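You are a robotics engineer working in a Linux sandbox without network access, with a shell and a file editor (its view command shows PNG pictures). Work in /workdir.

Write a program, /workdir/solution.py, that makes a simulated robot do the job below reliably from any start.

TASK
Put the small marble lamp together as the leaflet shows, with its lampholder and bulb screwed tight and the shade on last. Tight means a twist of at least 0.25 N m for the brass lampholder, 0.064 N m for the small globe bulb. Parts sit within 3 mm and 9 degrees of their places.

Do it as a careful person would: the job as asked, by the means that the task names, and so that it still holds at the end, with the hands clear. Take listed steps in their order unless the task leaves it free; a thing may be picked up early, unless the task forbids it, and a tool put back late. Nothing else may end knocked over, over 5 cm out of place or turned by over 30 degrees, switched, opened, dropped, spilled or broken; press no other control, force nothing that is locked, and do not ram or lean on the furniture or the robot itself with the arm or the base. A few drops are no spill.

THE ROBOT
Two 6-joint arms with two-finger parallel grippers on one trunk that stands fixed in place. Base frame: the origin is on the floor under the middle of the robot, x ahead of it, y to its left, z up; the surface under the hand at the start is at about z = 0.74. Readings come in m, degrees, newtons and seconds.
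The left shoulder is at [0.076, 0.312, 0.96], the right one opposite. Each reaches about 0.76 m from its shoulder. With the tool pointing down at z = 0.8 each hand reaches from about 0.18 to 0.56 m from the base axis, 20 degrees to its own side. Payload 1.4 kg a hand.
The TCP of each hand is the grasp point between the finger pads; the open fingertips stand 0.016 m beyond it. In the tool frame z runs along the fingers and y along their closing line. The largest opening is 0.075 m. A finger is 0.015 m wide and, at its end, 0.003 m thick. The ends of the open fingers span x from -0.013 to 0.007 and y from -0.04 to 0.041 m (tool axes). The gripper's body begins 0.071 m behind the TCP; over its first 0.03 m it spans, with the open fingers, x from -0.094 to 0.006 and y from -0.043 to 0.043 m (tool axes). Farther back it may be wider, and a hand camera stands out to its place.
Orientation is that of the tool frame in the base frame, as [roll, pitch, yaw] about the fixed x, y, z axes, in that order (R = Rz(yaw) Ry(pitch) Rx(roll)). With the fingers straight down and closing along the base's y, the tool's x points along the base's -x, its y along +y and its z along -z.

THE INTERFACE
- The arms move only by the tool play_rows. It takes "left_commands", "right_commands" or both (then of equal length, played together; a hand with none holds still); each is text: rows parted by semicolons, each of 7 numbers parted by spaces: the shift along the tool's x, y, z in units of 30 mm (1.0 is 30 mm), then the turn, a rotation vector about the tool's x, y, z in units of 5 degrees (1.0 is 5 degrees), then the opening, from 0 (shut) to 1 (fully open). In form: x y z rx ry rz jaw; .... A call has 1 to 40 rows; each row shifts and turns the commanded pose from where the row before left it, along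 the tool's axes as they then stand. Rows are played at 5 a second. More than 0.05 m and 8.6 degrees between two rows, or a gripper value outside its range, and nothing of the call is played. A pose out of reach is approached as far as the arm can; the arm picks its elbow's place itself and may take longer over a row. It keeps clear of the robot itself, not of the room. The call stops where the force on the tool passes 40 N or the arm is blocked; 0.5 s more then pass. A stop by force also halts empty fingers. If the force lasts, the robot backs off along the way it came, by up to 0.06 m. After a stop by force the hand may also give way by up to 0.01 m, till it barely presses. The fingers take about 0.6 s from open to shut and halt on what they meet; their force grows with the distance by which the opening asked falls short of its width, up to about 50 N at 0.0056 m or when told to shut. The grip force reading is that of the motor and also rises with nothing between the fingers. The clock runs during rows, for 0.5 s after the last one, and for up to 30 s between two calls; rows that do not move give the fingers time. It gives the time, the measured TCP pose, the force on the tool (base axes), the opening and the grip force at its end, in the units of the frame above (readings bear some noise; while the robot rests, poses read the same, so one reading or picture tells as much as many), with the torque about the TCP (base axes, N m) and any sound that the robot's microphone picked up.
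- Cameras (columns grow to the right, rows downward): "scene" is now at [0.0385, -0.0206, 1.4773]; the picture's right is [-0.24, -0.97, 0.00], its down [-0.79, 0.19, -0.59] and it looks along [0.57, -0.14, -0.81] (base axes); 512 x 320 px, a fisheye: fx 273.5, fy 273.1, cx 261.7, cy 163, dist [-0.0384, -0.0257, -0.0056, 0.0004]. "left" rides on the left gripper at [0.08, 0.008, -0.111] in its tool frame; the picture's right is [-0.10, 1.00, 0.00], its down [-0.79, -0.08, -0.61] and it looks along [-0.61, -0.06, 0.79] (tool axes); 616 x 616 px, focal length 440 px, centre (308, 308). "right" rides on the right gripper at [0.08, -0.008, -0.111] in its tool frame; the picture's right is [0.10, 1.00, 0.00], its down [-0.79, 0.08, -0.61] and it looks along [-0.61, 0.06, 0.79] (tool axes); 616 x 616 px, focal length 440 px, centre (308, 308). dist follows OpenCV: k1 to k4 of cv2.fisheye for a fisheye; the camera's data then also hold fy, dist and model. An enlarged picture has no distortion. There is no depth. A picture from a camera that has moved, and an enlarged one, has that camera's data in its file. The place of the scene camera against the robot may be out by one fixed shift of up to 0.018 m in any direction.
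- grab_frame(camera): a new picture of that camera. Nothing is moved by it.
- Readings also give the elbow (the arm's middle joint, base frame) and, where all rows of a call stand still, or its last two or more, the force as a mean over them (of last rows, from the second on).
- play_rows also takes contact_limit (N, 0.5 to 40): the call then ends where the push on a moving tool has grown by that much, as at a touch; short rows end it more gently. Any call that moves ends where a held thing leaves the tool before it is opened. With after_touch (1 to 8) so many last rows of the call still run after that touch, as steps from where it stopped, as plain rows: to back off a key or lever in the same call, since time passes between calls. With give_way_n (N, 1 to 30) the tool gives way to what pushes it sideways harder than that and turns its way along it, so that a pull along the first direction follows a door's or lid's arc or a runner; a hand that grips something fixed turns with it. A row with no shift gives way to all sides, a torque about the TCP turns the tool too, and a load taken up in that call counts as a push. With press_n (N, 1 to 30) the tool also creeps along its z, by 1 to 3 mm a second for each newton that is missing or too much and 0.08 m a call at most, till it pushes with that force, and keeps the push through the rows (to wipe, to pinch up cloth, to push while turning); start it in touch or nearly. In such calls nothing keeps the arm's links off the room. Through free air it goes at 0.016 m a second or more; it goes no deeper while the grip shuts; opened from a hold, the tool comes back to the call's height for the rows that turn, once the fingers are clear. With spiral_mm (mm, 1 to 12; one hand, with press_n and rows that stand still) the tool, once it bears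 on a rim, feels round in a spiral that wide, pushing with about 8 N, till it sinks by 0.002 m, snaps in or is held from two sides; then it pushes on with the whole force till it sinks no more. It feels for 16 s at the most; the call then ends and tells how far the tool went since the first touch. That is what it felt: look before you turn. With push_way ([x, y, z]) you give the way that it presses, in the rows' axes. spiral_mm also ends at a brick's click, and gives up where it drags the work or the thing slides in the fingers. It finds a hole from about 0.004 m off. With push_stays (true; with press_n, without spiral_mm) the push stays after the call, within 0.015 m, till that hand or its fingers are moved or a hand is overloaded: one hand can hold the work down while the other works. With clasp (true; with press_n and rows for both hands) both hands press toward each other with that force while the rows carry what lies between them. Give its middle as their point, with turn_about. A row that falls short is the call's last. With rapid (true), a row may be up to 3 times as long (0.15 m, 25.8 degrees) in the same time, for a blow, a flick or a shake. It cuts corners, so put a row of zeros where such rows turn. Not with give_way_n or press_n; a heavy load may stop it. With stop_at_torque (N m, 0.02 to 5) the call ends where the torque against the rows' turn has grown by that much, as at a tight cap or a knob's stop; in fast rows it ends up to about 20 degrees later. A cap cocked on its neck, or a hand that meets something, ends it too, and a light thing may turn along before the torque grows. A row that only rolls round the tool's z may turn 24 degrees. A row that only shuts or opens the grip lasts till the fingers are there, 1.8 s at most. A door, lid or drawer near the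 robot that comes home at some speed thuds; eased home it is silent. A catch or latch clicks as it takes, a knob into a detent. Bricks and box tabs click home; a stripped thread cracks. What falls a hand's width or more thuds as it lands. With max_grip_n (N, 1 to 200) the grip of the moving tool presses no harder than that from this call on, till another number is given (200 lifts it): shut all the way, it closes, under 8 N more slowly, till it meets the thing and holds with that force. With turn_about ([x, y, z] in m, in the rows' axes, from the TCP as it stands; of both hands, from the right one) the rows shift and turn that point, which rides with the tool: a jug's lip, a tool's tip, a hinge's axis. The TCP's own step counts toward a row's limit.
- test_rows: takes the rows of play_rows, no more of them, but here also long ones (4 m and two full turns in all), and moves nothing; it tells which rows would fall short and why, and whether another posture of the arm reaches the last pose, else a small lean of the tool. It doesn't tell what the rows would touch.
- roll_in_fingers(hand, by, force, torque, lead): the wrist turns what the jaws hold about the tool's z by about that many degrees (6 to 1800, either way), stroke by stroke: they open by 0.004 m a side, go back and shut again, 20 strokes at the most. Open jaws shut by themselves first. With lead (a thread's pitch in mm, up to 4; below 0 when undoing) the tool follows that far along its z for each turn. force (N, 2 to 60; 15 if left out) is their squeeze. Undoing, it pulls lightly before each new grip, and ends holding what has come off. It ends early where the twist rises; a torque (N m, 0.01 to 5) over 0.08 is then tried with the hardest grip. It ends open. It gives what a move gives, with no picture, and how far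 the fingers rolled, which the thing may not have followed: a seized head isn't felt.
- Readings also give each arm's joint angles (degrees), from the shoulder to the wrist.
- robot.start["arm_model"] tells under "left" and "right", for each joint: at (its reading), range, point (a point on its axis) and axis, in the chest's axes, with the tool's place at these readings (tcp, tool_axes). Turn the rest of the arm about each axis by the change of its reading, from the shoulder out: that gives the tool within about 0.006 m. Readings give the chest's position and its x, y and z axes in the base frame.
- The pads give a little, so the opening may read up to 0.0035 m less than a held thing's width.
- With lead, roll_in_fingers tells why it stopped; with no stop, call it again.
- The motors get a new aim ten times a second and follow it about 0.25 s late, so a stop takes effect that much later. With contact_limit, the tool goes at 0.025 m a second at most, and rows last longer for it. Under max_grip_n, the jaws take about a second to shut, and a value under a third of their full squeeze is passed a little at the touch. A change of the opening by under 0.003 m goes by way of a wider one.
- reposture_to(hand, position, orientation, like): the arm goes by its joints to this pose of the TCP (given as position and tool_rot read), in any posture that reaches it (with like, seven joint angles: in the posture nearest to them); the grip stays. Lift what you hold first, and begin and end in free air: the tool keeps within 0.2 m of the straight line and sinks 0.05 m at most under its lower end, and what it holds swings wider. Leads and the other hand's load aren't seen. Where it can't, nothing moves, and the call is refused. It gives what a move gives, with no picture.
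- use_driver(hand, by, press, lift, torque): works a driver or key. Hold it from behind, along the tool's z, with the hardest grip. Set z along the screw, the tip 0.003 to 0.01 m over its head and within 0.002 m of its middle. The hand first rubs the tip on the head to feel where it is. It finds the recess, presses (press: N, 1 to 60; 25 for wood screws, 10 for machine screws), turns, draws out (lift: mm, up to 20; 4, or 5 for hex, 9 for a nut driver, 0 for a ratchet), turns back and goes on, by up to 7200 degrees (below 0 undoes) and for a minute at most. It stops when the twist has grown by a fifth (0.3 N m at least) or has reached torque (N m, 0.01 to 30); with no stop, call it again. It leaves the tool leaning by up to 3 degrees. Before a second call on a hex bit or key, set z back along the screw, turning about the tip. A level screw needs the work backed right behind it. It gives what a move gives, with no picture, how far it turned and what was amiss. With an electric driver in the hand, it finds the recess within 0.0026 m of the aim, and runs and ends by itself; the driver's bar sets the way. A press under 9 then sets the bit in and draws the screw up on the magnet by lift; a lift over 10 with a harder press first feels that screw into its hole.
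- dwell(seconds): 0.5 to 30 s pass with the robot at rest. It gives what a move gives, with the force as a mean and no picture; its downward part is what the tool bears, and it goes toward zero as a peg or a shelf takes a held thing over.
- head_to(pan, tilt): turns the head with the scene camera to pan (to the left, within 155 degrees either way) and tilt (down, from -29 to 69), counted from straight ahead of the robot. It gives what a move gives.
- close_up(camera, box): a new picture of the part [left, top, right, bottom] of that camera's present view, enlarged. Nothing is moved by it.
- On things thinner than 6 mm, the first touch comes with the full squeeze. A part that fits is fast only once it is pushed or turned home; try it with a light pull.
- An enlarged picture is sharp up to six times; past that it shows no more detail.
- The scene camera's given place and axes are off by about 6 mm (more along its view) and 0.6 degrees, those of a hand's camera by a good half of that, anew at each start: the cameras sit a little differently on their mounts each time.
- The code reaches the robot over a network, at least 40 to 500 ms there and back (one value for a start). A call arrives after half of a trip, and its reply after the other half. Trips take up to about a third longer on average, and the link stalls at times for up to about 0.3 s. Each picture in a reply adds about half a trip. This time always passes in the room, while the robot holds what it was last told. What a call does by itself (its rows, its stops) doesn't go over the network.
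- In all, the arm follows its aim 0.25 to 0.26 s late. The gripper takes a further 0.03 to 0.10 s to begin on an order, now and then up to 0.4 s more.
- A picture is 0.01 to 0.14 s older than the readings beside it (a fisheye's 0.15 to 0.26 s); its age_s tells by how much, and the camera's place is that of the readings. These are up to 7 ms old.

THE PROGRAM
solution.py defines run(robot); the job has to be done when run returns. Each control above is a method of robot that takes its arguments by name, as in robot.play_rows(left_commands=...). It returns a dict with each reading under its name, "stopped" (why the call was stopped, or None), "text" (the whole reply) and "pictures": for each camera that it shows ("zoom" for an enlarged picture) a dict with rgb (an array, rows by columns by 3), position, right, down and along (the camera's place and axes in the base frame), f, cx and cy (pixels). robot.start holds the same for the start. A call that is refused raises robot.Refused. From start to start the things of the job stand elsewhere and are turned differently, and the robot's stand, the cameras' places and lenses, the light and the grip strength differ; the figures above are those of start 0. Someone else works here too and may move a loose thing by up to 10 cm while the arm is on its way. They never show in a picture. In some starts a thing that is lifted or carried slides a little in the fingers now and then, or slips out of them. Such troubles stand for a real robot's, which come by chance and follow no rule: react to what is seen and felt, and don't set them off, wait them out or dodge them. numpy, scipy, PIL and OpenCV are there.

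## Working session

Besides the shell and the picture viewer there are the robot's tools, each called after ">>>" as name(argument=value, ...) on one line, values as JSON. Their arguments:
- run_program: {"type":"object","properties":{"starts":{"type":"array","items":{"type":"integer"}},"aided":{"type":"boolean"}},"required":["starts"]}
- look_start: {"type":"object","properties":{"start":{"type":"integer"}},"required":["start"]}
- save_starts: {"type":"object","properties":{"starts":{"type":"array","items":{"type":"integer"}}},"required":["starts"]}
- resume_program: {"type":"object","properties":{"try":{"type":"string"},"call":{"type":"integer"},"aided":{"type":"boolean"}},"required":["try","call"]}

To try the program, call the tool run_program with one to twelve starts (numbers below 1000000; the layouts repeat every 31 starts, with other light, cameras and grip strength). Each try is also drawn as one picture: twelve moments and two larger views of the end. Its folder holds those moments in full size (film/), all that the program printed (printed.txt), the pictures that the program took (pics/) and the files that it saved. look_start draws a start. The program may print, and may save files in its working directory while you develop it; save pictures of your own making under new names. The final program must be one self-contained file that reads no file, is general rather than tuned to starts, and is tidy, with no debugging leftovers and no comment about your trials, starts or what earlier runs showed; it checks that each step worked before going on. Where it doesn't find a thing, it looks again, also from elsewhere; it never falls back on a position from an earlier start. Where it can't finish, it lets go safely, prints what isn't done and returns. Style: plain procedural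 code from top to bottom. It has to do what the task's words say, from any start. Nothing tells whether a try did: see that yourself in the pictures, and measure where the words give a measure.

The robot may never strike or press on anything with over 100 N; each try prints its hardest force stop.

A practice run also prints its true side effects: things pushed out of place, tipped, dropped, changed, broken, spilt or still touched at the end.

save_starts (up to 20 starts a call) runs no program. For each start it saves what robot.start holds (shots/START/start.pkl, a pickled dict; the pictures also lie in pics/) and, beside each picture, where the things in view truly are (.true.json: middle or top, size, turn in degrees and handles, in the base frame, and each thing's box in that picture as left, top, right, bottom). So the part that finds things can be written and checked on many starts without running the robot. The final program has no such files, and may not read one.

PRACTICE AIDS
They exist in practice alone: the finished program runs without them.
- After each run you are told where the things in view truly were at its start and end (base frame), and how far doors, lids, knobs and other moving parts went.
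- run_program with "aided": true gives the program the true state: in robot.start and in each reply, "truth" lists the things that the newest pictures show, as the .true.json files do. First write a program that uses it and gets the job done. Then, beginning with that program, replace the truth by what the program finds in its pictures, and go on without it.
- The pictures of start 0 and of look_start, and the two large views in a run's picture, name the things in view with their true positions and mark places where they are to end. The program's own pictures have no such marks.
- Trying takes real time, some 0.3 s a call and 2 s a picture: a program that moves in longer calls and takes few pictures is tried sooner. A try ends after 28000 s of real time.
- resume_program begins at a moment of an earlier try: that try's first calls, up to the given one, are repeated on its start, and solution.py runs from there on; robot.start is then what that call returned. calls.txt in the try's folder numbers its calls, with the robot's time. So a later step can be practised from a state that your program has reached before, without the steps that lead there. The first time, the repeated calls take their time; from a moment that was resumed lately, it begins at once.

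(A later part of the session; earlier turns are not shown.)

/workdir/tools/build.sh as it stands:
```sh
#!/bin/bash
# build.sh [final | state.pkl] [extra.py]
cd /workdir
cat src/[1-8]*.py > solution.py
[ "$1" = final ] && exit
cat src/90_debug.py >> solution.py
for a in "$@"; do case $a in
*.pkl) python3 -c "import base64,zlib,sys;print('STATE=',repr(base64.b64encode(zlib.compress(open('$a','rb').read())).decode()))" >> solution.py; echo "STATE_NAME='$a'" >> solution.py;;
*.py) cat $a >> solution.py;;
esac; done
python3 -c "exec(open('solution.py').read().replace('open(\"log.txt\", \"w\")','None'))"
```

```bash
cd /workdir && cat src/60_look.py
```

```text
# ---------------------------------------------------------------- looking

STANDING = firmness([1.5, 1.5, 0.2], [FLAT, FLAT, 1.5])
THREADED = firmness([0.5, 0.5, 3], [0.2, 0.2, 1.5])


def scene_view(w, box):
    picture = w["robot"].close_up(camera="scene", box=[int(edge) for edge in box])["pictures"]["zoom"]
    view = make_view(picture, w["scene"])
    arms = [body for hand in HANDS for body in arm_bodies(hand, true_pose(w[hand]), w[hand]["opening"])]
    view["arms"] = [dict(body, T=inv(view["T"]) @ body["T"]) for body in arms + [TRUNK]]
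    return view


def scene_close_up(w, point, radius):
    """An enlarged view of the scene camera round a point."""
    lens = w["lens"]
    x, y, z = apply(inv(w["scene"] @ camera_pose(lens)), point)
    angle = np.arctan2(np.hypot(x, y), z)
    angle *= 1 + sum(k * angle ** (2 * n + 2) for n, k in enumerate(lens["dist"]))
    half = np.clip(lens["f"] * radius / np.linalg.norm([x, y, z]), 42, 155)
    middle = [lens["cx"], lens["cy"]] + lens["f"] * angle * unit(np.array([x, y]))
    middle = middle.clip(half, np.array(lens["rgb"].shape[1::-1]) - half)
    return scene_view(w, [*(middle - half), *(middle + half)])


def table_view(w):
    """A sharp view of the whole table."""
    w["lens"] = w["robot"].grab_frame(camera="scene")["pictures"]["scene"]
    return mosaic([scene_view(w, [left, top, left + 136, top + 136]) for left in (72, 190, 308) for top in (56, 136)])


def trunk_offset(view, middle, outward, length):
    """How far from its place an edge of the trunk shows. It is the first step in tone, going outward."""
    offsets = np.outer(np.arange(-32, 33) * MM, outward)
    pixels = project(view, middle + offsets[:, None] + np.outer(np.linspace(-0.5, 0.5, 31) * length, np.cross(outward, UP)))
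    tone = sample(view["tone"], pixels)
    steps = np.median(np.linalg.norm(tone[4:] - tone[:-4], axis=2) * in_picture(view, pixels[2:-2]), axis=1)
    first = (steps > 6).argmax()
    return offsets[2 + first + steps[first:first + 5].argmax()] * (steps.max() > 6)


def level_scene(w, view):
    """Correct the scene camera so that the things found stand upright on the table, and the trunk is in its place."""
    ties = [(thing, None, thing["T"], firmness([50, 50, FLAT], [FLAT, FLAT, 3])) for thing in w["things"]]
    bodies = [thing for thing in w["things"] if thing["kind"] != "leaflet"]
    adjust([view], bodies, [], [(view, None, view["read"], firmness(12, 0.6))] + ties, view["T"][:3, 3], (6, 5, 4, 3, 2, 2, 1.5))
    x, y, z = TRUNK_CORNER
    for share, edge in ((1, ([x, 0, z], [1, 0, 0], 0.2)), (1, ([x - 0.01, y, z], [0, 1, 0], 0.01)),
                        (0.5, ([x - 0.01, -y, z], [0, -1, 0], 0.01))):
        back = pose(-share * trunk_offset(view, *edge))
        for thing in w["things"] + [view]:
            thing["T"] = back @ thing["T"]
    w["scene"] = view["T"] @ inv(view["read"])
    for leaflet in things_of(w, "leaflet"):
        lay_on(view, leaflet, bodies, [-2 * DEG, 0, 2 * DEG], 0.04)


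def things_of(w, kind):
    return [thing for thing in w["things"] if thing["kind"] == kind]


def missing(w, kind):
    """How many things of this kind should be on the table and aren't accounted for."""
    return (EXTRAS + ORDER[w["done"]:]).count(kind) - len(things_of(w, kind))


def find_all(w, view, colours, *kinds):
    """Find the missing things of these kinds, the surest first.

    Once the work has begun, parts may have fallen over, or onto the tray.
    """
    while any(missing(w, kind) for kind in kinds):
        rests, known = [(kind, 0) for kind in kinds], w["things"]
        if w["done"] or w["tried"]:
            rests += [(hold["kind"], hold["tilt"]) for hold in HOLDS if hold["kind"] in kinds and hold["tilt"]]
            known = things_but(w, *things_of(w, "tray"))
        found = [find(view, colours, kind, w["lamp"]["shape"] if kind == "foot" else SHAPES[kind],
                      known if kind == ORDER[w["done"]] else w["things"], tilt) for kind, tilt in rests if missing(w, kind)]
        thing = max(found, key=lambda entry: entry["likeness"])
        if thing["likeness"] < 0.25:
            return
        if thing["kind"] == ORDER[w["done"]]:
            lift_onto(view, thing, things_of(w, "tray") + things_of(w, "band"))
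        w["things"].append(thing)


def find_bands(w, view, colours):
    """Bands that lie on the tray's ridges."""
    for tray in things_of(w, "tray"):
        for y in (-0.07, 0, 0.07):
            band = {"kind": "band", "shape": SHAPES["band"], "T": tray["T"] @ pose([0, y, RIDGE])}
            lay_on(view, band, w["things"], [-2 * DEG, 0, 2 * DEG], 0.004)
            known = any(np.linalg.norm(middle_of(other) - middle_of(band)) < 0.02 for other in things_of(w, "band"))
            if missing(w, "band") and not known and coloured(view, band, [], colours) > 0.6 and support(view, band, [])[0] > 0.3:
                w["things"].append(band)


def in_place(view, thing, things, colours):
    others = [other for other in things if other is not thing and other["kind"] != "tray"]
    share, count = support(view, thing, things)
    return coloured(view, thing, others, colours) > 0.45 and (share > 0.4 or count < 8)


def on_lamp(w, part):
    off = np.linalg.norm(part["T"][:2, 3] - w["lamp"]["T"][:2, 3])
    return off < 0.012 and 0.01 < height_of(part) < ENTRY[w["done"]] - 0.004


def find_on_lamp(w, view, colours):
    """The part of the present step, if it has been left at some height on the lamp or has fallen on its plate."""
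    step, kind, foot = w["done"], ORDER[w["done"]], w["lamp"]["T"]
    tries = [{"kind": kind, "shape": SHAPES[kind], "T": raised(foot, height)}
             for height in np.arange(SEAT[step], ENTRY[step] - 0.004, MM)]
    for hold, x, y in product(HOLDS, (-0.04, 0, 0.04), (-0.04, 0, 0.04)):
        if hold["kind"] == kind and (x or y):
            part = dict(tries[0], T=foot @ pose([x, y, PLATE]) @ resting(SHAPES[kind], hold["tilt"]))
            lay_on(view, part, w["things"], turns_to_try(kind, hold["tilt"]), 0.025)
            if 0.02 < np.abs(apply(inv(foot), middle_of(part))[:2]).max() < 0.067 and support(view, part, w["things"])[1] > 25:
                tries.append(part)
    part = max(tries, key=lambda thing: support(view, thing, w["things"])[0] * coloured(view, thing, [], colours))
    if support(view, part, w["things"])[0] > 0.55 and coloured(view, part, [], colours) > 0.6:
        w["things"].append(part)


def turn_by_marks(w, thing, marks, turns):
    """Give the thing the one of these turns at which its brass marks stand out, if one clearly does."""
    view, scores = scene_close_up(w, middle_of(thing), 0.1), np.zeros(len(turns))
    _, green, blue = np.moveaxis(np.log(cv2.GaussianBlur(view["rgb"], (0, 0), 1.5) + 4), 2, 0)
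    for k, turn in enumerate(turns):
        eye, points = view["T"][:3, 3], apply(thing["T"] @ upright([0, 0, 0], turn), marks * MM)
        seen = ~hidden(eye, 0.99 * points[0] + 0.01 * eye, w["things"]) & ~behind_arms(view, points[0])
        yellow = sample(green - blue, project(view, points))
        scores[k] = (np.tanh((yellow[0] - yellow[1:].max(0)).clip(0) / 0.3) - 0.25) @ seen
    best = turns[scores.argmax()]
    if scores.max() > scores[np.abs(wrap(turns - best, 120 * DEG)) > 6 * DEG].max() + 4:
        thing["T"] = thing["T"] @ upright([0, 0, 0], best)


def see_spokes(w, shade):
    turn_by_marks(w, shade, SPOKES, np.arange(-60, 60, 0.5) * DEG)
    for arm in (w[hand] for hand in HANDS if w[hand]["held"] is shade):
        arm["grip"] = inv(true_pose(arm)) @ shade["T"]


def survey(w):
    """Keep the things that still show where they were, and find the others."""
    view, first = table_view(w), not any(w[hand]["calibrated"] for hand in HANDS)
    colours = colour_masks(view)
    held = [w[hand]["held"] for hand in HANDS if w[hand]["held"]]
    w["things"] = held + [thing for thing in things_but(w, *held) if in_place(view, thing, w["things"], colours)]
    for kind in ("leaflet", "foot"):
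        find_all(w, view, colours, kind)
    if missing(w, "foot"):
        if first:
            w["robot"].head_to(pan=25 * (-1) ** len(w["troubles"]), tilt=55)
            w["things"] = []
        raise RuntimeError("the lamp's foot isn't in sight")
    w["lamp"] = things_of(w, "foot")[0]
    if w["tried"] and missing(w, ORDER[w["done"]]):
        find_on_lamp(w, view, colours)
    for kind in ("shade", "tray"):
        find_all(w, view, colours, kind)
    if first:
        level_scene(w, view)
    find_bands(w, view, colours)
    for kinds in (["holder", "ring", "band"], ["taper", "flared", "bulb"], ["green"]):
        find_all(w, view, colours, *kinds)
    if first:
        level_scene(w, view)
    turn_by_marks(w, w["lamp"], DOT, np.arange(4) * 90 * DEG)
    for shade in things_of(w, "shade"):
        if not any(shade is part for part in held):
            see_spokes(w, shade)


def mount_of(arm):
    return twisted(np.eye(4), arm["errors"][MOUNT], CAMERA)


def hand_picture(w, arm):
    return w["robot"].grab_frame(camera=arm["name"])["pictures"][arm["name"]]


def hand_view(arm, picture):
    tool = true_pose(arm)
    view = make_view(picture, tool @ mount_of(arm) @ inv(arm["read"]))
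    view["arms"] = hand_bodies(inv(view["T"]) @ tool, arm["opening"]) + [dict(TRUNK, T=inv(view["T"]))]
    return view


def learn(arm, model, twist, after):
    """Update the arm's errors from the twist that a fit gave its camera, and the covariance it left."""
    before = model @ arm["doubt"] @ model.T
    gain = arm["doubt"] @ model.T @ np.linalg.inv(before)
    arm["errors"] = arm["errors"] + gain @ twist
    arm["doubt"] = arm["doubt"] - gain @ (before - after) @ gain.T


def see_fingers(arm, picture):
    """Learn the camera's place on the hand from where the fingers show."""
    view = hand_view(arm, picture)
    view["T"], view["arms"] = inv(true_pose(arm)) @ view["T"], []
    start, fingers = view["T"], fingers_at(np.eye(4), arm["opening"], FINGER_LINES)
    points, ways = (np.concatenate(part) for part in zip(*[outline(view, finger, []) for finger in fingers]))
    doubt = arm["doubt"][MOUNT, MOUNT]
    shift = best_shift(view, points, ways, 12000 * np.sqrt(doubt[1, 1]))[1]
    view["T"] = start @ pose(np.r_[-shift * 0.13 / view["f"], 0])
    after = adjust([view], fingers, [], [(view, None, start, np.linalg.inv(doubt))], CAMERA, (8, 6, 4, 3, 2, 1.5))
    if min(support(view, finger, [])[0] for finger in fingers) > 0.6:
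        learn(arm, np.eye(len(ERROR_SPREAD))[MOUNT], twist_between(start, view["T"], CAMERA), after)


def in_fingers(arm):
    """How a held part may lie against where it is taken to be."""
    part = PARTS[arm["held"]["kind"]]
    return firmness([part["slide"], 0.7, 3], part["wobble"], rot(UP * yaw_of(true_pose(arm))))


def borne_out(views, body, bodies):
    """The share of the body's outline that these views bear out; a glimpse of it counts for less."""
    shares, counts = np.array([support(view, body, bodies) for view in views]).T
    return shares @ np.sqrt(counts) / (np.sqrt(counts).sum() + 1)


def seek_in_fingers(arm, views, part, bodies):
    """Fit the held part anew, from all the ways in which it may have slid or turned between the fingers."""
    tool, start, slide = true_pose(arm), part["T"], 2 * PARTS[part["kind"]]["slide"]
    axes, about = rot(UP * yaw_of(tool)), apply(tool, np.array(arm["hold"]["pad"]) * MM)
    ways = product((-slide, 0, slide), (-12, -6, 0, 6), [0], (-10, 0, 10))
    if part["kind"] == "bulb":
        ways = product([0], (-6, 0), range(-30, 31, 10), range(-30, 31, 10))
    tries = [(borne_out(views, part, bodies) + 0.05, start)]
    for ahead, up, roll, pitch in ways:
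        part["T"] = twisted(start, np.r_[axes @ [ahead, 0, up] * MM, axes @ [roll, pitch, 0] * DEG], about)
        for reaches in ((8, 5), (3, 1.5)):
            adjust(views, [part], bodies, [(part, None, part["T"], in_fingers(arm) / 4)], about, reaches)
        far = np.linalg.norm(twist_between(start, part["T"], about) * np.repeat([5, 0.25], 3))
        tries.append((borne_out(views, part, bodies) - far, part["T"]))
    part["T"] = max(tries, key=lambda entry: entry[0])[1]


def look(w, arm, focus, from_head=False, picture=None):
    """Fit the hand's camera, the thing in focus and any held part to new pictures.

    Returns whether they all showed as expected; only then is anything learnt.
    """
    held, about = arm["held"], true_pose(arm)[:3, 3]
    view = hand_view(arm, picture or hand_picture(w, arm))
    start, model = view["T"], error_model(arm["name"], arm["read"], arm["load"], about)
    doubt = model @ arm["doubt"] @ model.T
    near = [thing for thing in w["things"] if thing is focus or thing is held or
            (thing["kind"] not in ("leaflet", "shade") and in_picture(view, project(view, middle_of(thing)), -60))]
    screens = [thing for thing in w["things"] if not any(thing is other for other in near)]
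    views = [view] + ([scene_close_up(w, middle_of(held or focus) - UP * 0.03, 0.06 + width_of(held or focus) / 2)] if from_head else [])
    places = [v["T"] for v in views]
    swing = 3 * np.sqrt(np.trace(doubt[3:, 3:]) + np.trace(doubt[:3, :3]) / 0.2 ** 2)
    for coarse in (swing > 4 * DEG, swing <= 4 * DEG):
        copies = [dict(thing) for thing in near]
        checked = [copy for copy, thing in zip(copies, near) if thing is focus or thing is held]
        for v, T in zip(views, places):
            v["T"] = T
        ties = [(view, None, start, np.linalg.inv(doubt))] + [(v, None, v["T"], firmness(0.8, 0.15)) for v in views[1:]]
        for copy, thing in zip(copies, near):
            firm = (in_fingers(arm) if thing is held else 100 * STANDING if thing is w["lamp"] else
                    THREADED if on_lamp(w, thing) else STANDING)
            ties.append((copy, view if thing is held else None, thing["T"], firm))
        if coarse:
            swing_camera(view, [copy for copy, thing in zip(copies, near) if thing is not held], screens, np.clip(swing, 5.5 * DEG, 12 * DEG))
            for copy, thing in zip(copies, near):
                if thing is held:
                    copy["T"] = view["T"] @ inv(start) @ thing["T"]
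        after = adjust(views, copies, screens, ties, about, (12, 8, 6, 4, 3, 2, 1.5))
        for copy, thing in zip(copies, near):
            if thing is held and borne_out(views, copy, copies + screens) < 0.7:
                seek_in_fingers(arm, views, copy, copies + screens)
        if all(borne_out(views, copy, copies + screens) > (0.46 if arm["calibrated"] else 0.56) for copy in checked):
            learn(arm, model, twist_between(start, view["T"], about), after[:6, :6])
            for copy, thing in zip(copies, near):
                if thing is held or (thing is focus and thing is not w["lamp"]):
                    thing["T"] = copy["T"]
            if held:
                arm["grip"] = inv(true_pose(arm)) @ held["T"]
            return True
    return False


def lies_askew(w, arm, part):
    """Fit a loose part anew, from all the ways in which it may lean on something. Tells whether it lies much otherwise."""
    picture = hand_picture(w, arm)
    look(w, arm, part, picture=picture)
    start, about, rough = part["T"], middle_of(part), []
    views = [hand_view(arm, picture), scene_close_up(w, about, 0.08)]
    best = max(borne_out(views, part, things_but(w, part)) + 0.15, 0.6)
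    for turn in Rotation.from_quat(np.random.default_rng(0).normal(size=(3000, 4))).as_rotvec() if best < 0.9 else []:
        T = twisted(start, np.r_[UP * 0.005, turn], about)
        points, ways = outline(dict(views[0], arms=[]), dict(part, T=T), [], 10)
        if len(points) and (T[2, 2] > 0 or part["kind"] not in ("band", "green")):
            score, shift = best_shift(views[0], points, ways, 50)
            rough.append((score, slid(views[0], T, about, shift)))
    for _, T in sorted(rough, key=lambda entry: entry[0])[-40:]:
        trial = dict(part, T=T)
        adjust(views, [trial], [], [(trial, None, T, firmness(5, 8))], about, (14, 10, 7, 5, 3, 1.5))
        if borne_out(views, trial, []) > best and levels_of(trial).min() > TABLE - 0.004:
            best = borne_out(views, trial, [])
            part["T"] = min((trial["T"] @ upright([0, 0, 0], turn) for turn in like_turns(part["kind"])), key=lambda T: T[2, 0])
    if np.linalg.norm((part["T"] - start)[:3, 2]) < 3 * DEG and np.linalg.norm(middle_of(part) - about) < 6 * MM:
        part["T"] = part["T"] @ upright([0, 0, 0], like_turn(part["kind"], inv(part["T"]) @ start))
        return False
    return True


def search(w, kind):
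    """Look over the table with the hands' cameras, for a part that the head doesn't see."""
    for hand, (x, y, heading) in product(HANDS, ((0.25, 0.22, -95), (0.5, 0.22, -70), (0.36, 0.25, 70))):
        arm, goal = w[hand], pose([x, y * SIDE[hand], 0.97], tool_axes(heading * DEG * SIDE[hand], 0))
        if missing(w, kind) and room(arm, [goal], hand_balls(FULL_OPENING), w["things"])[0] > 0.02:
            park(w, w[OTHER[hand]])
            arm["jaw"] = FULL_OPENING
            travel(w, arm, goal)
            view = hand_view(arm, hand_picture(w, arm))
            colours = colour_masks(view)
            find_bands(w, view, colours)
            find_all(w, view, colours, kind)


def calibrate(w, arm):
    """Learn the arm's errors by looking at the lamp's foot from several sides."""
    hand, foot = arm["name"], w["lamp"]["T"][:3, 3]
    bearing, seen = stance_of(hand, w["lamp"]["T"])[0], 0
    stands = [(-30, 15, 0.15, 0.19, 0.07), (5, 25, 0.14, 0.17, 0.05), (40, 25, 0.13, 0.16, 0.065), (20, 45, 0.12, 0.14, 0.06)]
    for turn, slant, back, height, jaw in np.roll(stands, -len(w["troubles"]), axis=0):
        heading = bearing - SIDE[hand] * turn * DEG
        goal = pose(foot + [-back * np.cos(heading), -back * np.sin(heading), height], tool_axes(heading, slant * DEG))
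        if room(arm, [goal], hand_balls(FULL_OPENING), obstacles(w, arm))[0] > 0.025 and joint_room(arm, goal) > 6 * DEG:
            arm["jaw"] = jaw
            travel(w, arm, goal)
            picture = hand_picture(w, arm)
            see_fingers(arm, picture)
            if not look(w, arm, w["lamp"], picture=picture):
                break
            seen += 1
    if not seen:
        raise RuntimeError(f"the {hand} hand's camera doesn't show the lamp's foot")
    arm["calibrated"], arm["misread"] = True, joints_for(hand, arm["read"])[0] - joints_for(hand, true_pose(arm))[0]
```

```bash
cd /workdir && cat src/70_plan.py src/80_job.py
```

```text
# ---------------------------------------------------------------- choosing grasps

NOTCH = 15 * DEG
RELAY_COST = 12


def like_turns(kind):
    """The turns about its axis that leave the part the same."""
    return np.arange(0, 360, PARTS[kind]["alike"]) * DEG


def like_turn(kind, T):
    """The one of those turns that is nearest to the pose's."""
    return yaw_of(T) - wrap(yaw_of(T), PARTS[kind]["alike"] * DEG)


def spun(poses, turns):
    return np.array([upright([0, 0, 0], turn) for turn in turns])[:, None] @ poses


def hold_for(kind, T):
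    return min((hold for hold in HOLDS if hold["kind"] == kind), key=lambda hold: abs(hold["tilt"] * DEG - lean_of(T)))


def grasps_for(hold):
    """Tool poses in the part's frame, by like turn and by way of gripping."""
    pad, spot, (least, most) = np.array(hold["pad"]) * MM, np.array(hold["spot"]) * MM, hold["slants"]
    ways = [pose(spot * [1, side, 1] - R @ pad, R) for side in ((1, -1) if spot[1] else (1,))
            for R in (tool_axes(0, slant * DEG) for slant in range(least, most + 1, 5))]
    if hold["kind"] == "shade":
        ways = [upright([0, 0, 0], k * NOTCH) @ way for k in range(8) for way in ways]
    return spun(ways, like_turns(hold["kind"]))


def open_width(hold):
    return min(hold["width"] * MM + 0.022, FULL_OPENING)


def strain(arm, hold, tools, heights, bodies):
    """How awkward it is for the arm to go through these heights above each tool pose; infinite if it can't."""
    balls = np.unique(np.r_[hand_balls(open_width(hold)), hand_balls(hold["width"] * MM)], axis=0)
    poses = (np.array([pose(UP * height) for height in heights])[:, None, None] @ tools).reshape(-1, 4, 4)
    joints, bulky = joint_room(arm, poses), balls[:, 3] > 0.009
    cost, able = np.full(len(poses), np.inf), (joints > 3 * DEG) & (np.abs(poses[:, 2, 1]) < 0.55) & (poses[:, 2, 2] < -0.1)
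    if able.any():
        gap, fingers = (room(arm, poses[able], some, bodies) for some in (balls[bulky], balls[~bulky]))
        cramp = 3 * (1 - gap / 0.025).clip(0) ** 2 + 20 * (1 - gap / (6 * MM)).clip(0)
        cramp += 3 * (fingers < 2 * MM) + 25 * (fingers < 0)
        bend = 6 * (1 - joints[able] / (15 * DEG)).clip(0) ** 2 + 20 * poses[able, 2, 1] ** 2
        cost[able] = np.where(np.minimum(gap, fingers + 2 * MM) > 0, cramp + bend, np.inf)
    return cost.reshape(len(heights), *tools.shape[:2]).max(0)


def picking_cost(w, arm, part, hold, tools):
    bodies = things_but(w, part, w["lamp"] if on_lamp(w, part) else None)
    cost = strain(arm, hold, tools, np.linspace(0, hold["hover"] * MM, 3), bodies)
    able = np.isfinite(cost)
    for height in (0, hold["hover"] * MM):
        cost[able] += 15 * screened(raised(tools[able], height), tools[able, :3] @ np.r_[np.array(hold["pad"]) * MM, 1], bodies)
    return cost


def drop_of(step, grasps):
    """How far above its seat the part must be let go, for the rod not to meet the palm."""
    tip = ((ROD_TOP - SEAT[step]) * UP - grasps[..., :3, 3]) * grasps[..., :3, 2]
    return ((tip.sum(-1) + 0.056) / np.minimum(grasps[..., 2, 2], -0.01)).clip(0)


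def placing_cost(w, arm, part, hold, grasps):
    step = w["done"]
    seat, bodies = raised(w["lamp"]["T"], SEAT[step]), things_but(w, part, w["lamp"])
    tools = seat @ grasps
    cost = strain(arm, hold, tools, np.linspace(0, ENTRY[step] - SEAT[step] + 0.025, 4), bodies)
    if part["kind"] in THREADS:
        cost += strain(arm, hold, seat @ upright([0, 0, 0], -2 * NOTCH) @ grasps, [0], bodies)
    drop, slant = drop_of(step, grasps) / MM, np.arctan2(-tools[..., 2, 0], -tools[..., 2, 2]) / DEG
    hidden_from_head = tools[..., 1, 1] ** 2
    cost += drop / 8 + ((slant - 40) / 35) ** 2 + 1.5 * hidden_from_head
    return np.where((drop > 15) | (slant < -12) | (slant > 78), np.inf, cost)


def best_grasp(w, part, T):
    """The cheapest way to take the part from this pose: cost, arm and grasp.

    A grasp with which the part can't go on the lamp costs more, as it must be put down and taken anew.
    """
    hold, choices = hold_for(part["kind"], T), []
    overhangs = part["kind"] == "band" and abs(T[2, 3] - TABLE - RIDGE) < 4 * MM
    for arm, deeper in product([w[hand] for hand in HANDS], (0, 4) if overhangs else (0,)):
        grasps = raised(grasps_for(hold), -deeper * MM)
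        tools, relay = T @ grasps, RELAY_COST + 8 * (grasps[0, :, 2, 2] + 0.85) ** 2
        cost = picking_cost(w, arm, part, hold, tools) + np.minimum(placing_cost(w, arm, part, hold, grasps).min(0), relay)
        for hand, tool in w["tried"]:
            cost += 1.5 * (hand == arm["name"]) * (np.abs(tools - tool).max((2, 3)) < 0.2)
        choices.append((cost.min() - deeper / 2, arm, grasps[np.unravel_index(cost.argmin(), cost.shape)]))
    return min(choices, key=lambda entry: entry[0])


def best_yaw(w, arm):
    """How to turn the held part on the lamp; None if the arm can't put it there as it is held."""
    turns = like_turns(arm["held"]["kind"])
    cost = placing_cost(w, arm, arm["held"], arm["hold"], spun([inv(arm["grip"])], turns))[:, 0]
    return turns[cost.argmin()] if cost.min() < RELAY_COST + 2 else None


def best_spot(w, arm):
    """A free place on the table for the held part, and a way to rest there, from which it is easy to take on."""
    part, grasp, choices = arm["held"], inv(arm["grip"]), []
    places = table_grid(0.04)[3:11, 7:-6].reshape(-1, 3)
    gaps = clearance(places[:, None] + UP * [[0.01], [0.06]], np.full(2, 0.75 * width_of(part)), things_but(w, part))
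    frames = np.array([[upright(place, yaw) for yaw in np.arange(24) * NOTCH] for place in places])
    tilts = [hold["tilt"] for hold in HOLDS if hold["kind"] == part["kind"] and hold["tilt"] <= arm["hold"]["tilt"]]
    for tilt, flip in ((tilt, flip) for tilt in tilts for flip in ((0, np.pi) if tilt % 180 else (0,))):
        spots = frames @ resting(part["shape"], tilt) @ upright([0, 0, 0], flip - like_turn(part["kind"], grasp))
        cost = picking_cost(w, arm, part, arm["hold"], spots @ grasp)
        cost += np.where(gaps > 0.015, 2 - 40 * gaps, np.inf)[:, None] + tilt / 10
        for i, j in np.random.default_rng(len(w["troubles"])).permutation(np.argwhere(cost < cost.min() + 1.5))[:30]:
            choices.append((cost[i, j] + best_grasp(w, part, spots[i, j])[0] + abs(places[i, 1]), spots[i, j]))
    if not choices:
        raise RuntimeError(f"there is no free place for the {part['kind']}")
    return min(choices, key=lambda entry: entry[0])[1]


def best_stroke(w, arm, yaw):
    """The first and the last yaw of a clockwise stroke that takes in the held part's present one."""
    part, yaws = arm["held"], yaw + np.arange(6, -7, -1) * NOTCH
    tools = raised(w["lamp"]["T"], SEAT[w["done"]]) @ spun([inv(arm["grip"])], yaws)
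    cost = strain(arm, arm["hold"], tools, [0, 0.01], things_but(w, part, w["lamp"]))[:, 0].clip(0, 9)
    _, first, last = min((cost[a:b + 1].max() + 0.6 * (a - b) - 0.01 * a, yaws[a], yaws[b])
                         for a in range(7) for b in range(max(a + 2, 6), a + 7))
    return first, last


# ---------------------------------------------------------------- handling the parts

def holds(arm):
    return abs(arm["opening"] / MM + 1.5 - arm["hold"]["width"]) < 5 and arm["opening"] > 0.4 * MM


def check_hold(arm):
    if not holds(arm):
        raise RuntimeError(f"the {arm['hold']['kind']} isn't between the fingers")


def check_look(w, arm, focus, **options):
    if look(w, arm, focus, **options) or screened(true_pose(arm), middle_of(focus), []) > 0.3:
        return
    move(w, arm, [arm["aim"]])
    if not look(w, arm, focus, **options):
        raise RuntimeError(f"the {focus['kind']}{' or the held part' if arm['held'] else ''} isn't where it should be")


def close_on(w, arm, part):
    set_jaw(w, arm, 0, max_grip_n=PARTS[part["kind"]]["force"])
    check_hold(arm)
    arm["held"] = part


def take(w):
    """Grip the next part, and lift it unless it is on the rod or in its thread already. Returns the arm."""
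    kind = ORDER[w["done"]]
    if not things_of(w, kind):
        search(w, kind)
    parts = [part for part in things_of(w, kind) if on_lamp(w, part)] or things_of(w, kind)
    if not parts:
        raise RuntimeError(f"the {kind} isn't in sight")
    cost, arm, grasp, part = min(((*best_grasp(w, part, part["T"]), part) for part in parts), key=lambda entry: entry[0])
    if np.isinf(cost):
        raise RuntimeError(f"no hand can take the {kind}")
    w["tried"].append((arm["name"], part["T"] @ grasp))
    park(w, w[OTHER[arm["name"]]])
    arm["hold"] = hold_for(kind, part["T"])
    arm["jaw"], hover = open_width(arm["hold"]), arm["hold"]["hover"] * MM
    travel(w, arm, raised(part["T"] @ grasp, hover))
    if w["done"] in w["troubles"] and not on_lamp(w, part) and lies_askew(w, arm, part):
        raise RuntimeError(f"the {kind} lies askew")
    check_look(w, arm, part)
    settle(w, arm, raised(part["T"] @ grasp, hover - 0.015), 2 * MM)
    if lower(w, arm, raised(part["T"] @ grasp, 3 * MM), 0.012, force=6) > 4 * MM:
        raise RuntimeError(f"the hand can't get down to the {kind}")
    check_look(w, arm, part)
    settle(w, arm, part["T"] @ grasp)
    close_on(w, arm, part)
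    arm["grip"], arm["load"], arm["aim"] = inv(true_pose(arm)) @ part["T"], PARTS[kind]["weight"], arm["read"]
    if kind == "shade" or not on_lamp(w, part):
        lift(w, arm, 0.085 if on_lamp(w, part) else 0.04)
        check_hold(arm)
    return arm


def put_down(w, arm):
    part, spot = arm["held"], best_spot(w, arm)
    travel(w, arm, raised(spot @ inv(arm["grip"]), 0.03))
    look(w, arm, part, from_head=True)
    settle(w, arm, raised(spot @ inv(arm["grip"]), 0.015), 2 * MM)
    lower(w, arm, raised(spot @ inv(arm["grip"]), -0.01), 0.004, guided=True, force=3.5)
    bear_down(w, arm, 0.3)
    let_go(w, arm, open_width(arm["hold"]))
    part["T"] = twisted(spot, twist_between(spot, part["T"], spot[:3, 3]) * [1, 1, 0, 0, 0, 1], spot[:3, 3])
    lift(w, arm, arm["hold"]["hover"] * MM)


def tool_for(w, arm, yaw, height):
    """Where the tool must be for the held part to stand on the lamp's axis."""
    return w["lamp"]["T"] @ upright(UP * height, yaw) @ inv(arm["grip"])


def line_up(w, arm, yaw):
    """Hold the part over the lamp, looking and correcting till a new look changes nothing."""
    entry = ENTRY[w["done"]]
    travel(w, arm, tool_for(w, arm, yaw, entry + 0.022))
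    for count in range(4):
        check_hold(arm)
        before = arm["held"]["T"]
        check_look(w, arm, w["lamp"], from_head=True)
        if arm["held"]["kind"] == "shade":
            see_spokes(w, arm["held"])
        change = twist_between(before, arm["held"]["T"], before[:3, 3])
        settle(w, arm, tool_for(w, arm, yaw, entry + 0.007), 1.3 * MM)
        if count and np.linalg.norm(change[:3]) < 1.5 * MM and abs(change[5]) < 2 * DEG:
            return


def rub_round(w, arm, yaw, radius, guided):
    """Press the held part lightly on what it has caught on, and take it once round the lamp's axis with a wiggle."""
    part, about = arm["held"], arm["held"]["T"][:3, 3]
    way = twist_between(arm["read"], reading_for(arm, tool_for(w, arm, yaw, height_of(part))), about)
    middle = twisted(arm["read"], way * (0.5 if guided else 1), about)
    arm["load"] = PARTS[part["kind"]]["weight"] - (2.2 if guided else 1.3)
    move(w, arm, [twisted(middle, radius * np.array([np.cos(a), np.sin(a), 0, 0, 0, 12 * np.sin(2 * a)]), about)
                  for a in np.arange(13) * np.pi / 6] + [middle])
    arm["load"] = PARTS[part["kind"]]["weight"]


def hop(w, arm, yaw, grip, count):
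    """Lift the held part off what it has caught on, and bring it over the next spot of a widening spiral."""
    height, angle = height_of(arm["held"]), count * 137.5 * DEG
    arm["aim"], arm["grip"] = arm["read"], grip @ pose(rot(UP * angle) @ [1.5 * MM * np.sqrt(count + 2), 0, 0])
    lift(w, arm, 5 * MM)
    settle(w, arm, tool_for(w, arm, yaw, height + 5 * MM), 1.3 * MM)


def slide_on(w, arm, yaw):
    """Lower the held part onto the lamp, as far as it goes without turning."""
    step, kind = w["done"], arm["held"]["kind"]
    rest = SEAT[step] + (THREADS[kind]["length"] if kind in THREADS else drop_of(step, inv(arm["grip"])))
    on_rod, stages = ENTRY[step] == ROD_TOP, [(ENTRY[step] - 0.008, 0.004, False)]
    if kind not in THREADS:
        stages += [(ENTRY[step] - 0.03, 0.007, on_rod), (rest + 0.006, 0.016 if on_rod else 0.008, on_rod)]
    for height, stride, guided in stages:
        grip, count = arm["grip"], 0
        while lower(w, arm, tool_for(w, arm, yaw, height), stride, guided) > 4 * MM:
            if count == (3 if kind == "bulb" else 12):
                raise RuntimeError(f"the {kind} doesn't go down")
            if kind == "shade":
                hop(w, arm, yaw, grip, count)
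            else:
                rub_round(w, arm, yaw, (2 + count % 4.5) * MM, guided)
            count += 1
    lower(w, arm, tool_for(w, arm, yaw, rest - 1 * MM), 0.004, guided=True)


def grip_anew(w, arm, yaw, first, height):
    """Open the fingers, swing them back round the part to the start of a stroke, and close them."""
    part = arm["held"]
    let_go(w, arm, open_width(arm["hold"]) - 0.004)
    move(w, arm, [reading_for(arm, tool_for(w, arm, turn, height)) for turn in [*np.linspace(yaw, first, 13), first]])
    for _ in range(3):
        settle(w, arm, tool_for(w, arm, first, height), 2.5 * MM)
        set_jaw(w, arm, 0, max_grip_n=PARTS[part["kind"]]["force"])
        if holds(arm):
            break
        let_go(w, arm, open_width(arm["hold"]) - 0.004)
        arm["grip"] = arm["grip"] @ pose(-UP * 2.5 * MM)
        lift(w, arm, 2.5 * MM)
    check_hold(arm)
    arm["held"] = part


def screw_in(w, arm, yaw):
    """Turn the held part clockwise, notch by notch and stroke by stroke, till the twist says that it is tight."""
    part, seat = arm["held"], SEAT[w["done"]]
    check_look(w, arm, w["lamp"], from_head=True)
    if np.linalg.norm(part["T"][:2, 3] - w["lamp"]["T"][:2, 3]) > 5 * MM or lean_of(part["T"]) > 10 * DEG:
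        rise_clear(w, arm)
        raise RuntimeError(f"the {part['kind']} has missed its thread")
    thread, height = THREADS[part["kind"]], min(height_of(part), seat + THREADS[part["kind"]]["length"])
    first, last = best_stroke(w, arm, yaw)
    twists = [0.05] * 5
    while min(twists[-2:]) < min(np.median(twists), 0.2) + thread["tight"]:
        if height < seat - 1.5 * thread["pitch"]:
            raise RuntimeError(f"the {part['kind']} doesn't get tight")
        if yaw < last + 2 * DEG:
            grip_anew(w, arm, yaw, first, max(height, seat))
            yaw = first
        angle = min(yaw - last, NOTCH if twists[-1] < np.median(twists) + 0.09 else 3 * DEG)
        yaw, height, arm["load"] = yaw - angle, height - thread["pitch"] * angle / (2 * np.pi), -1.0
        move(w, arm, [reading_for(arm, tool_for(w, arm, yaw, max(height, seat)))])
        twists.append(arm["twist"])


def leave(w, arm, yaw):
    """Let go of the part on the lamp, see where it sits, and take the hand away."""
    part = arm["held"]
    if part["kind"] not in THREADS:
        bear_down(w, arm, 0.5)
    let_go(w, arm, open_width(arm["hold"]))
    part["T"] = w["lamp"]["T"] @ upright(UP * SEAT[w["done"]], yaw)
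    rise_clear(w, arm)
    check_look(w, arm, part, from_head=True)
    if part["kind"] == "shade":
        park(w, arm)
        see_spokes(w, part)


def rise_clear(w, arm):
    """Go straight up, till the hand and its load are above what stands near."""
    now = true_pose(arm)[:3, 3]
    near = [thing for thing in things_but(w, arm["held"]) if np.linalg.norm(thing["T"][:2, 3] - now[:2]) < 0.11]
    top = max([levels_of(thing).max() for thing in near if thing["kind"] != "leaflet"] + [TABLE + 0.02])
    lowest = min(now[2] - 0.02, levels_of(arm["held"]).min() if arm["held"] else np.inf)
    if lowest < top + 0.01:
        lift(w, arm, top + 0.015 - lowest)


def seated_part(w):
    """The part of the present step, if it has been seen in its place on the lamp."""
    for part in things_of(w, ORDER[w["done"]]):
        off = inv(raised(w["lamp"]["T"], SEAT[w["done"]])) @ part["T"]
        turned_right = part["kind"] != "shade" or abs(wrap(yaw_of(off), 120 * DEG)) < 6.5 * DEG
        if on_lamp(w, part) and abs(off[2, 3]) < 4 * MM and lean_of(off) < 4 * DEG and turned_right:
            return part
    return None


def fit_part(w):
    """Bring the next part from wherever it is to its place on the lamp."""
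    kind, arm = ORDER[w["done"]], next((w[hand] for hand in HANDS if w[hand]["held"]), None)
    if arm or kind in THREADS or not seated_part(w):
        arm = arm or take(w)
        for _ in range(3):
            if best_yaw(w, arm) is None and not on_lamp(w, arm["held"]):
                put_down(w, arm)
                arm = take(w)
        if on_lamp(w, arm["held"]):
            yaw = like_turn(kind, inv(w["lamp"]["T"]) @ arm["held"]["T"])
        else:
            yaw = best_yaw(w, arm)
            if yaw is None:
                raise RuntimeError(f"no hand can bring the {kind} to the lamp")
            line_up(w, arm, yaw)
        slide_on(w, arm, yaw)
        if kind in THREADS:
            screw_in(w, arm, yaw)
        leave(w, arm, yaw)
    part = seated_part(w)
    if not part:
        raise RuntimeError(f"the {kind} doesn't sit right")
    w["things"] = things_but(w, part)
    w["lamp"]["shape"] = w["lamp"]["shape"] + lifted(part["shape"], SEAT[w["done"]])
    w["done"], w["tried"] = w["done"] + 1, []


# ---------------------------------------------------------------- the job

def back_off(w):
    """After a trouble: open the fingers unless they carry a part that is free to come along, and take the arms away."""
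    for arm in (w[hand] for hand in HANDS):
        part = arm["held"]
        if part and (not holds(arm) or (on_lamp(w, part) and part["kind"] != "shade")):
            w["things"] = things_but(w, part)
            let_go(w, arm, open_width(arm["hold"]))
        elif not part and arm["jaw"] == 0:
            let_go(w, arm, arm["opening"] + 0.022)
        rise_clear(w, arm)
    for hand in HANDS:
        park(w, w[hand])


def new_world(robot):
    w = {"robot": robot, "things": [], "scene": np.eye(4), "lamp": {"shape": SHAPES["foot"]}, "done": 0, "tried": [],
         "troubles": []}
    for hand in HANDS:
        w[hand] = new_arm(hand, robot.start)
    robot.head_to(pan=0, tilt=60)
    return w


def empty_hands(w):
    for arm in (w[hand] for hand in HANDS if w[hand]["held"]):
        put_down(w, arm)
        park(w, arm)


def assemble(w):
    """Go on with the lamp from wherever things stand. A part that gives trouble again is sought and taken anew."""
    kind, troubles = ORDER[w["done"]], w["troubles"].count(w["done"])
    back_off(w)
    survey(w)
    if troubles > 1:
        empty_hands(w)
    for hand in HANDS[::-1]:
        if not w[hand]["calibrated"]:
            park(w, w[OTHER[hand]])
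            calibrate(w, w[hand])
    if troubles in (3, 6, 9):
        w["things"] = things_but(w, *[part for part in things_of(w, kind) if not on_lamp(w, part)])
        search(w, kind)
    while w["done"] < len(ORDER):
        fit_part(w)


def attempt(w, work):
    try:
        work(w)
    except (RuntimeError, w["robot"].Refused) as trouble:
        print(f"After {w['done']} of {len(ORDER)} parts: {trouble}.")
        w["troubles"].append(w["done"])


def run(robot):
    w = new_world(robot)
    while w["done"] < len(ORDER) and w["troubles"].count(w["done"]) < 12:
        attempt(w, assemble)
    for work in (back_off, empty_hands, back_off):
        attempt(w, work)
    print("The lamp is put together." if w["done"] == len(ORDER) else f"Not fitted: {', '.join(ORDER[w['done']:])}.")
```

```bash
cd /workdir && tools/build.sh final && wc solution.py && awk 'length>120 {print FILENAME": "FNR": "length}' src/[1-8]*.py | wc -l && awk 'length>120 {print FILENAME":"FNR": "$0}' src/[1-8]*.py; python3 - <<'E'
import ast,re
src=open('/workdir/solution.py').read()
t=ast.parse(src)
names=[]
for n in t.body:
    if isinstance(n,ast.FunctionDef): names.append(n.name)
    elif isinstance(n,ast.Assign):
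        for tg in n.targets:
            for x in ast.walk(tg):
                if isinstance(x,ast.Name): names.append(x.id)
uses={}
for x in ast.walk(t):
    if isinstance(x,ast.Name) and isinstance(x.ctx,ast.Load): uses[x.id]=uses.get(x.id,0)+1
print([n for n in names if n not in uses])
for f in ast.walk(t):
    if isinstance(f,ast.FunctionDef):
        st={x.id for x in ast.walk(f) if isinstance(x,ast.Name) and isinstance(x.ctx,ast.Store)}|{a.arg for a in f.args.args}
        ld={x.id for x in ast.walk(f) if isinstance(x,ast.Name) and isinstance(x.ctx,ast.Load)}
        if st-ld-{'_'}: print(f.name, st-ld-{'_'})
E
```

```text
 1785 11453 85591 solution.py
27
src/40_arm.py:20:     lift = np.arctan2(ahead, above) - np.arccos(np.clip((upper ** 2 + span ** 2 - fore ** 2) / (2 * upper * span), -1, 1))
src/40_arm.py:21:     bend = np.arccos(np.clip((span ** 2 - upper ** 2 - fore ** 2) / (2 * upper * fore), -1, 1)) + np.arctan2(0.06, 0.245)
src/40_arm.py:27:     return angles, np.stack([base, shoulder, elbow, wrist, root, root], -2), np.stack([UP + 0 * p, side, side, side, hinge, z], -2)
src/40_arm.py:88:                                     (-32, -32, 8, 3), (-48, -58, 11, 3), (-64, -84, 12, 5)) for x in np.linspace(6 - r, far, n)]
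src/40_arm.py:109:     """The arm's gap to the bodies, the table and the robot itself at each pose, which must also be clear as it reads."""
src/40_arm.py:119:     as_read = centres + np.cross((arm["misread"] @ axes)[:, None], centres) + (arm["misread"] @ np.cross(points, axes))[:, None]
src/40_arm.py:130:     """How much of a thing at each target the trunk and the bodies hide from the camera of a hand at these poses (0 to 1)."""
src/40_arm.py:154:     torques = [sum(np.cross(at - points[j], -UP * weight) @ axes[j] for weight, at in weights[j - 1:]) for j in range(1, 5)]
src/50_motion.py:77:             rows.append(" ".join(f"{number:.5f}" for number in (*(shift / 0.03), *(turn / 5), arm["jaw"] / FULL_OPENING)))
src/50_motion.py:162:     """After a stop the command is only roughly known: it lies midway between where the arm rests coming from either side."""
src/50_motion.py:237:         poses = np.array([pose_at(hand, stance) for stance in np.array([np.interp(steps, marks, s) for s in stances.T]).T])
src/50_motion.py:246:             best = min(best, (marks[-1] + (wanted - gaps.clip(-0.008)).clip(0).sum() / MM, poses), key=lambda entry: entry[0])
src/60_look.py:38:     pixels = project(view, middle + offsets[:, None] + np.outer(np.linspace(-0.5, 0.5, 31) * length, np.cross(outward, UP)))
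src/60_look.py:49:     adjust([view], bodies, [], [(view, None, view["read"], firmness(12, 0.6))] + ties, view["T"][:3, 3], (6, 5, 4, 3, 2, 2, 1.5))
src/60_look.py:81:                       known if kind == ORDER[w["done"]] else w["things"], tilt) for kind, tilt in rests if missing(w, kind)]
src/60_look.py:97:             if missing(w, "band") and not known and coloured(view, band, [], colours) > 0.6 and support(view, band, [])[0] > 0.3:
src/60_look.py:121:             if 0.02 < np.abs(apply(inv(foot), middle_of(part))[:2]).max() < 0.067 and support(view, part, w["things"])[1] > 25:
src/60_look.py:257:     views = [view] + ([scene_close_up(w, middle_of(held or focus) - UP * 0.03, 0.06 + width_of(held or focus) / 2)] if from_head else [])
src/60_look.py:271:             swing_camera(view, [copy for copy, thing in zip(copies, near) if thing is not held], screens, np.clip(swing, 5.5 * DEG, 12 * DEG))
src/60_look.py:291:     """Fit a loose part anew, from all the ways in which it may lean on something. Tells whether it lies much otherwise."""
src/60_look.py:308:             part["T"] = min((trial["T"] @ upright([0, 0, 0], turn) for turn in like_turns(part["kind"])), key=lambda T: T[2, 0])
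src/60_look.py:333:     stands = [(-30, 15, 0.15, 0.19, 0.07), (5, 25, 0.14, 0.17, 0.05), (40, 25, 0.13, 0.16, 0.065), (20, 45, 0.12, 0.14, 0.06)]
src/60_look.py:337:         if room(arm, [goal], hand_balls(FULL_OPENING), obstacles(w, arm))[0] > 0.025 and joint_room(arm, goal) > 6 * DEG:
src/70_plan.py:46:     cost, able = np.full(len(poses), np.inf), (joints > 3 * DEG) & (np.abs(poses[:, 2, 1]) < 0.55) & (poses[:, 2, 2] < -0.1)
src/70_plan.py:61:         cost[able] += 15 * screened(raised(tools[able], height), tools[able, :3] @ np.r_[np.array(hold["pad"]) * MM, 1], bodies)
src/70_plan.py:94:         cost = picking_cost(w, arm, part, hold, tools) + np.minimum(placing_cost(w, arm, part, hold, grasps).min(0), relay)
src/80_job.py:36:     cost, arm, grasp, part = min(((*best_grasp(w, part, part["T"]), part) for part in parts), key=lambda entry: entry[0])
['run']
```

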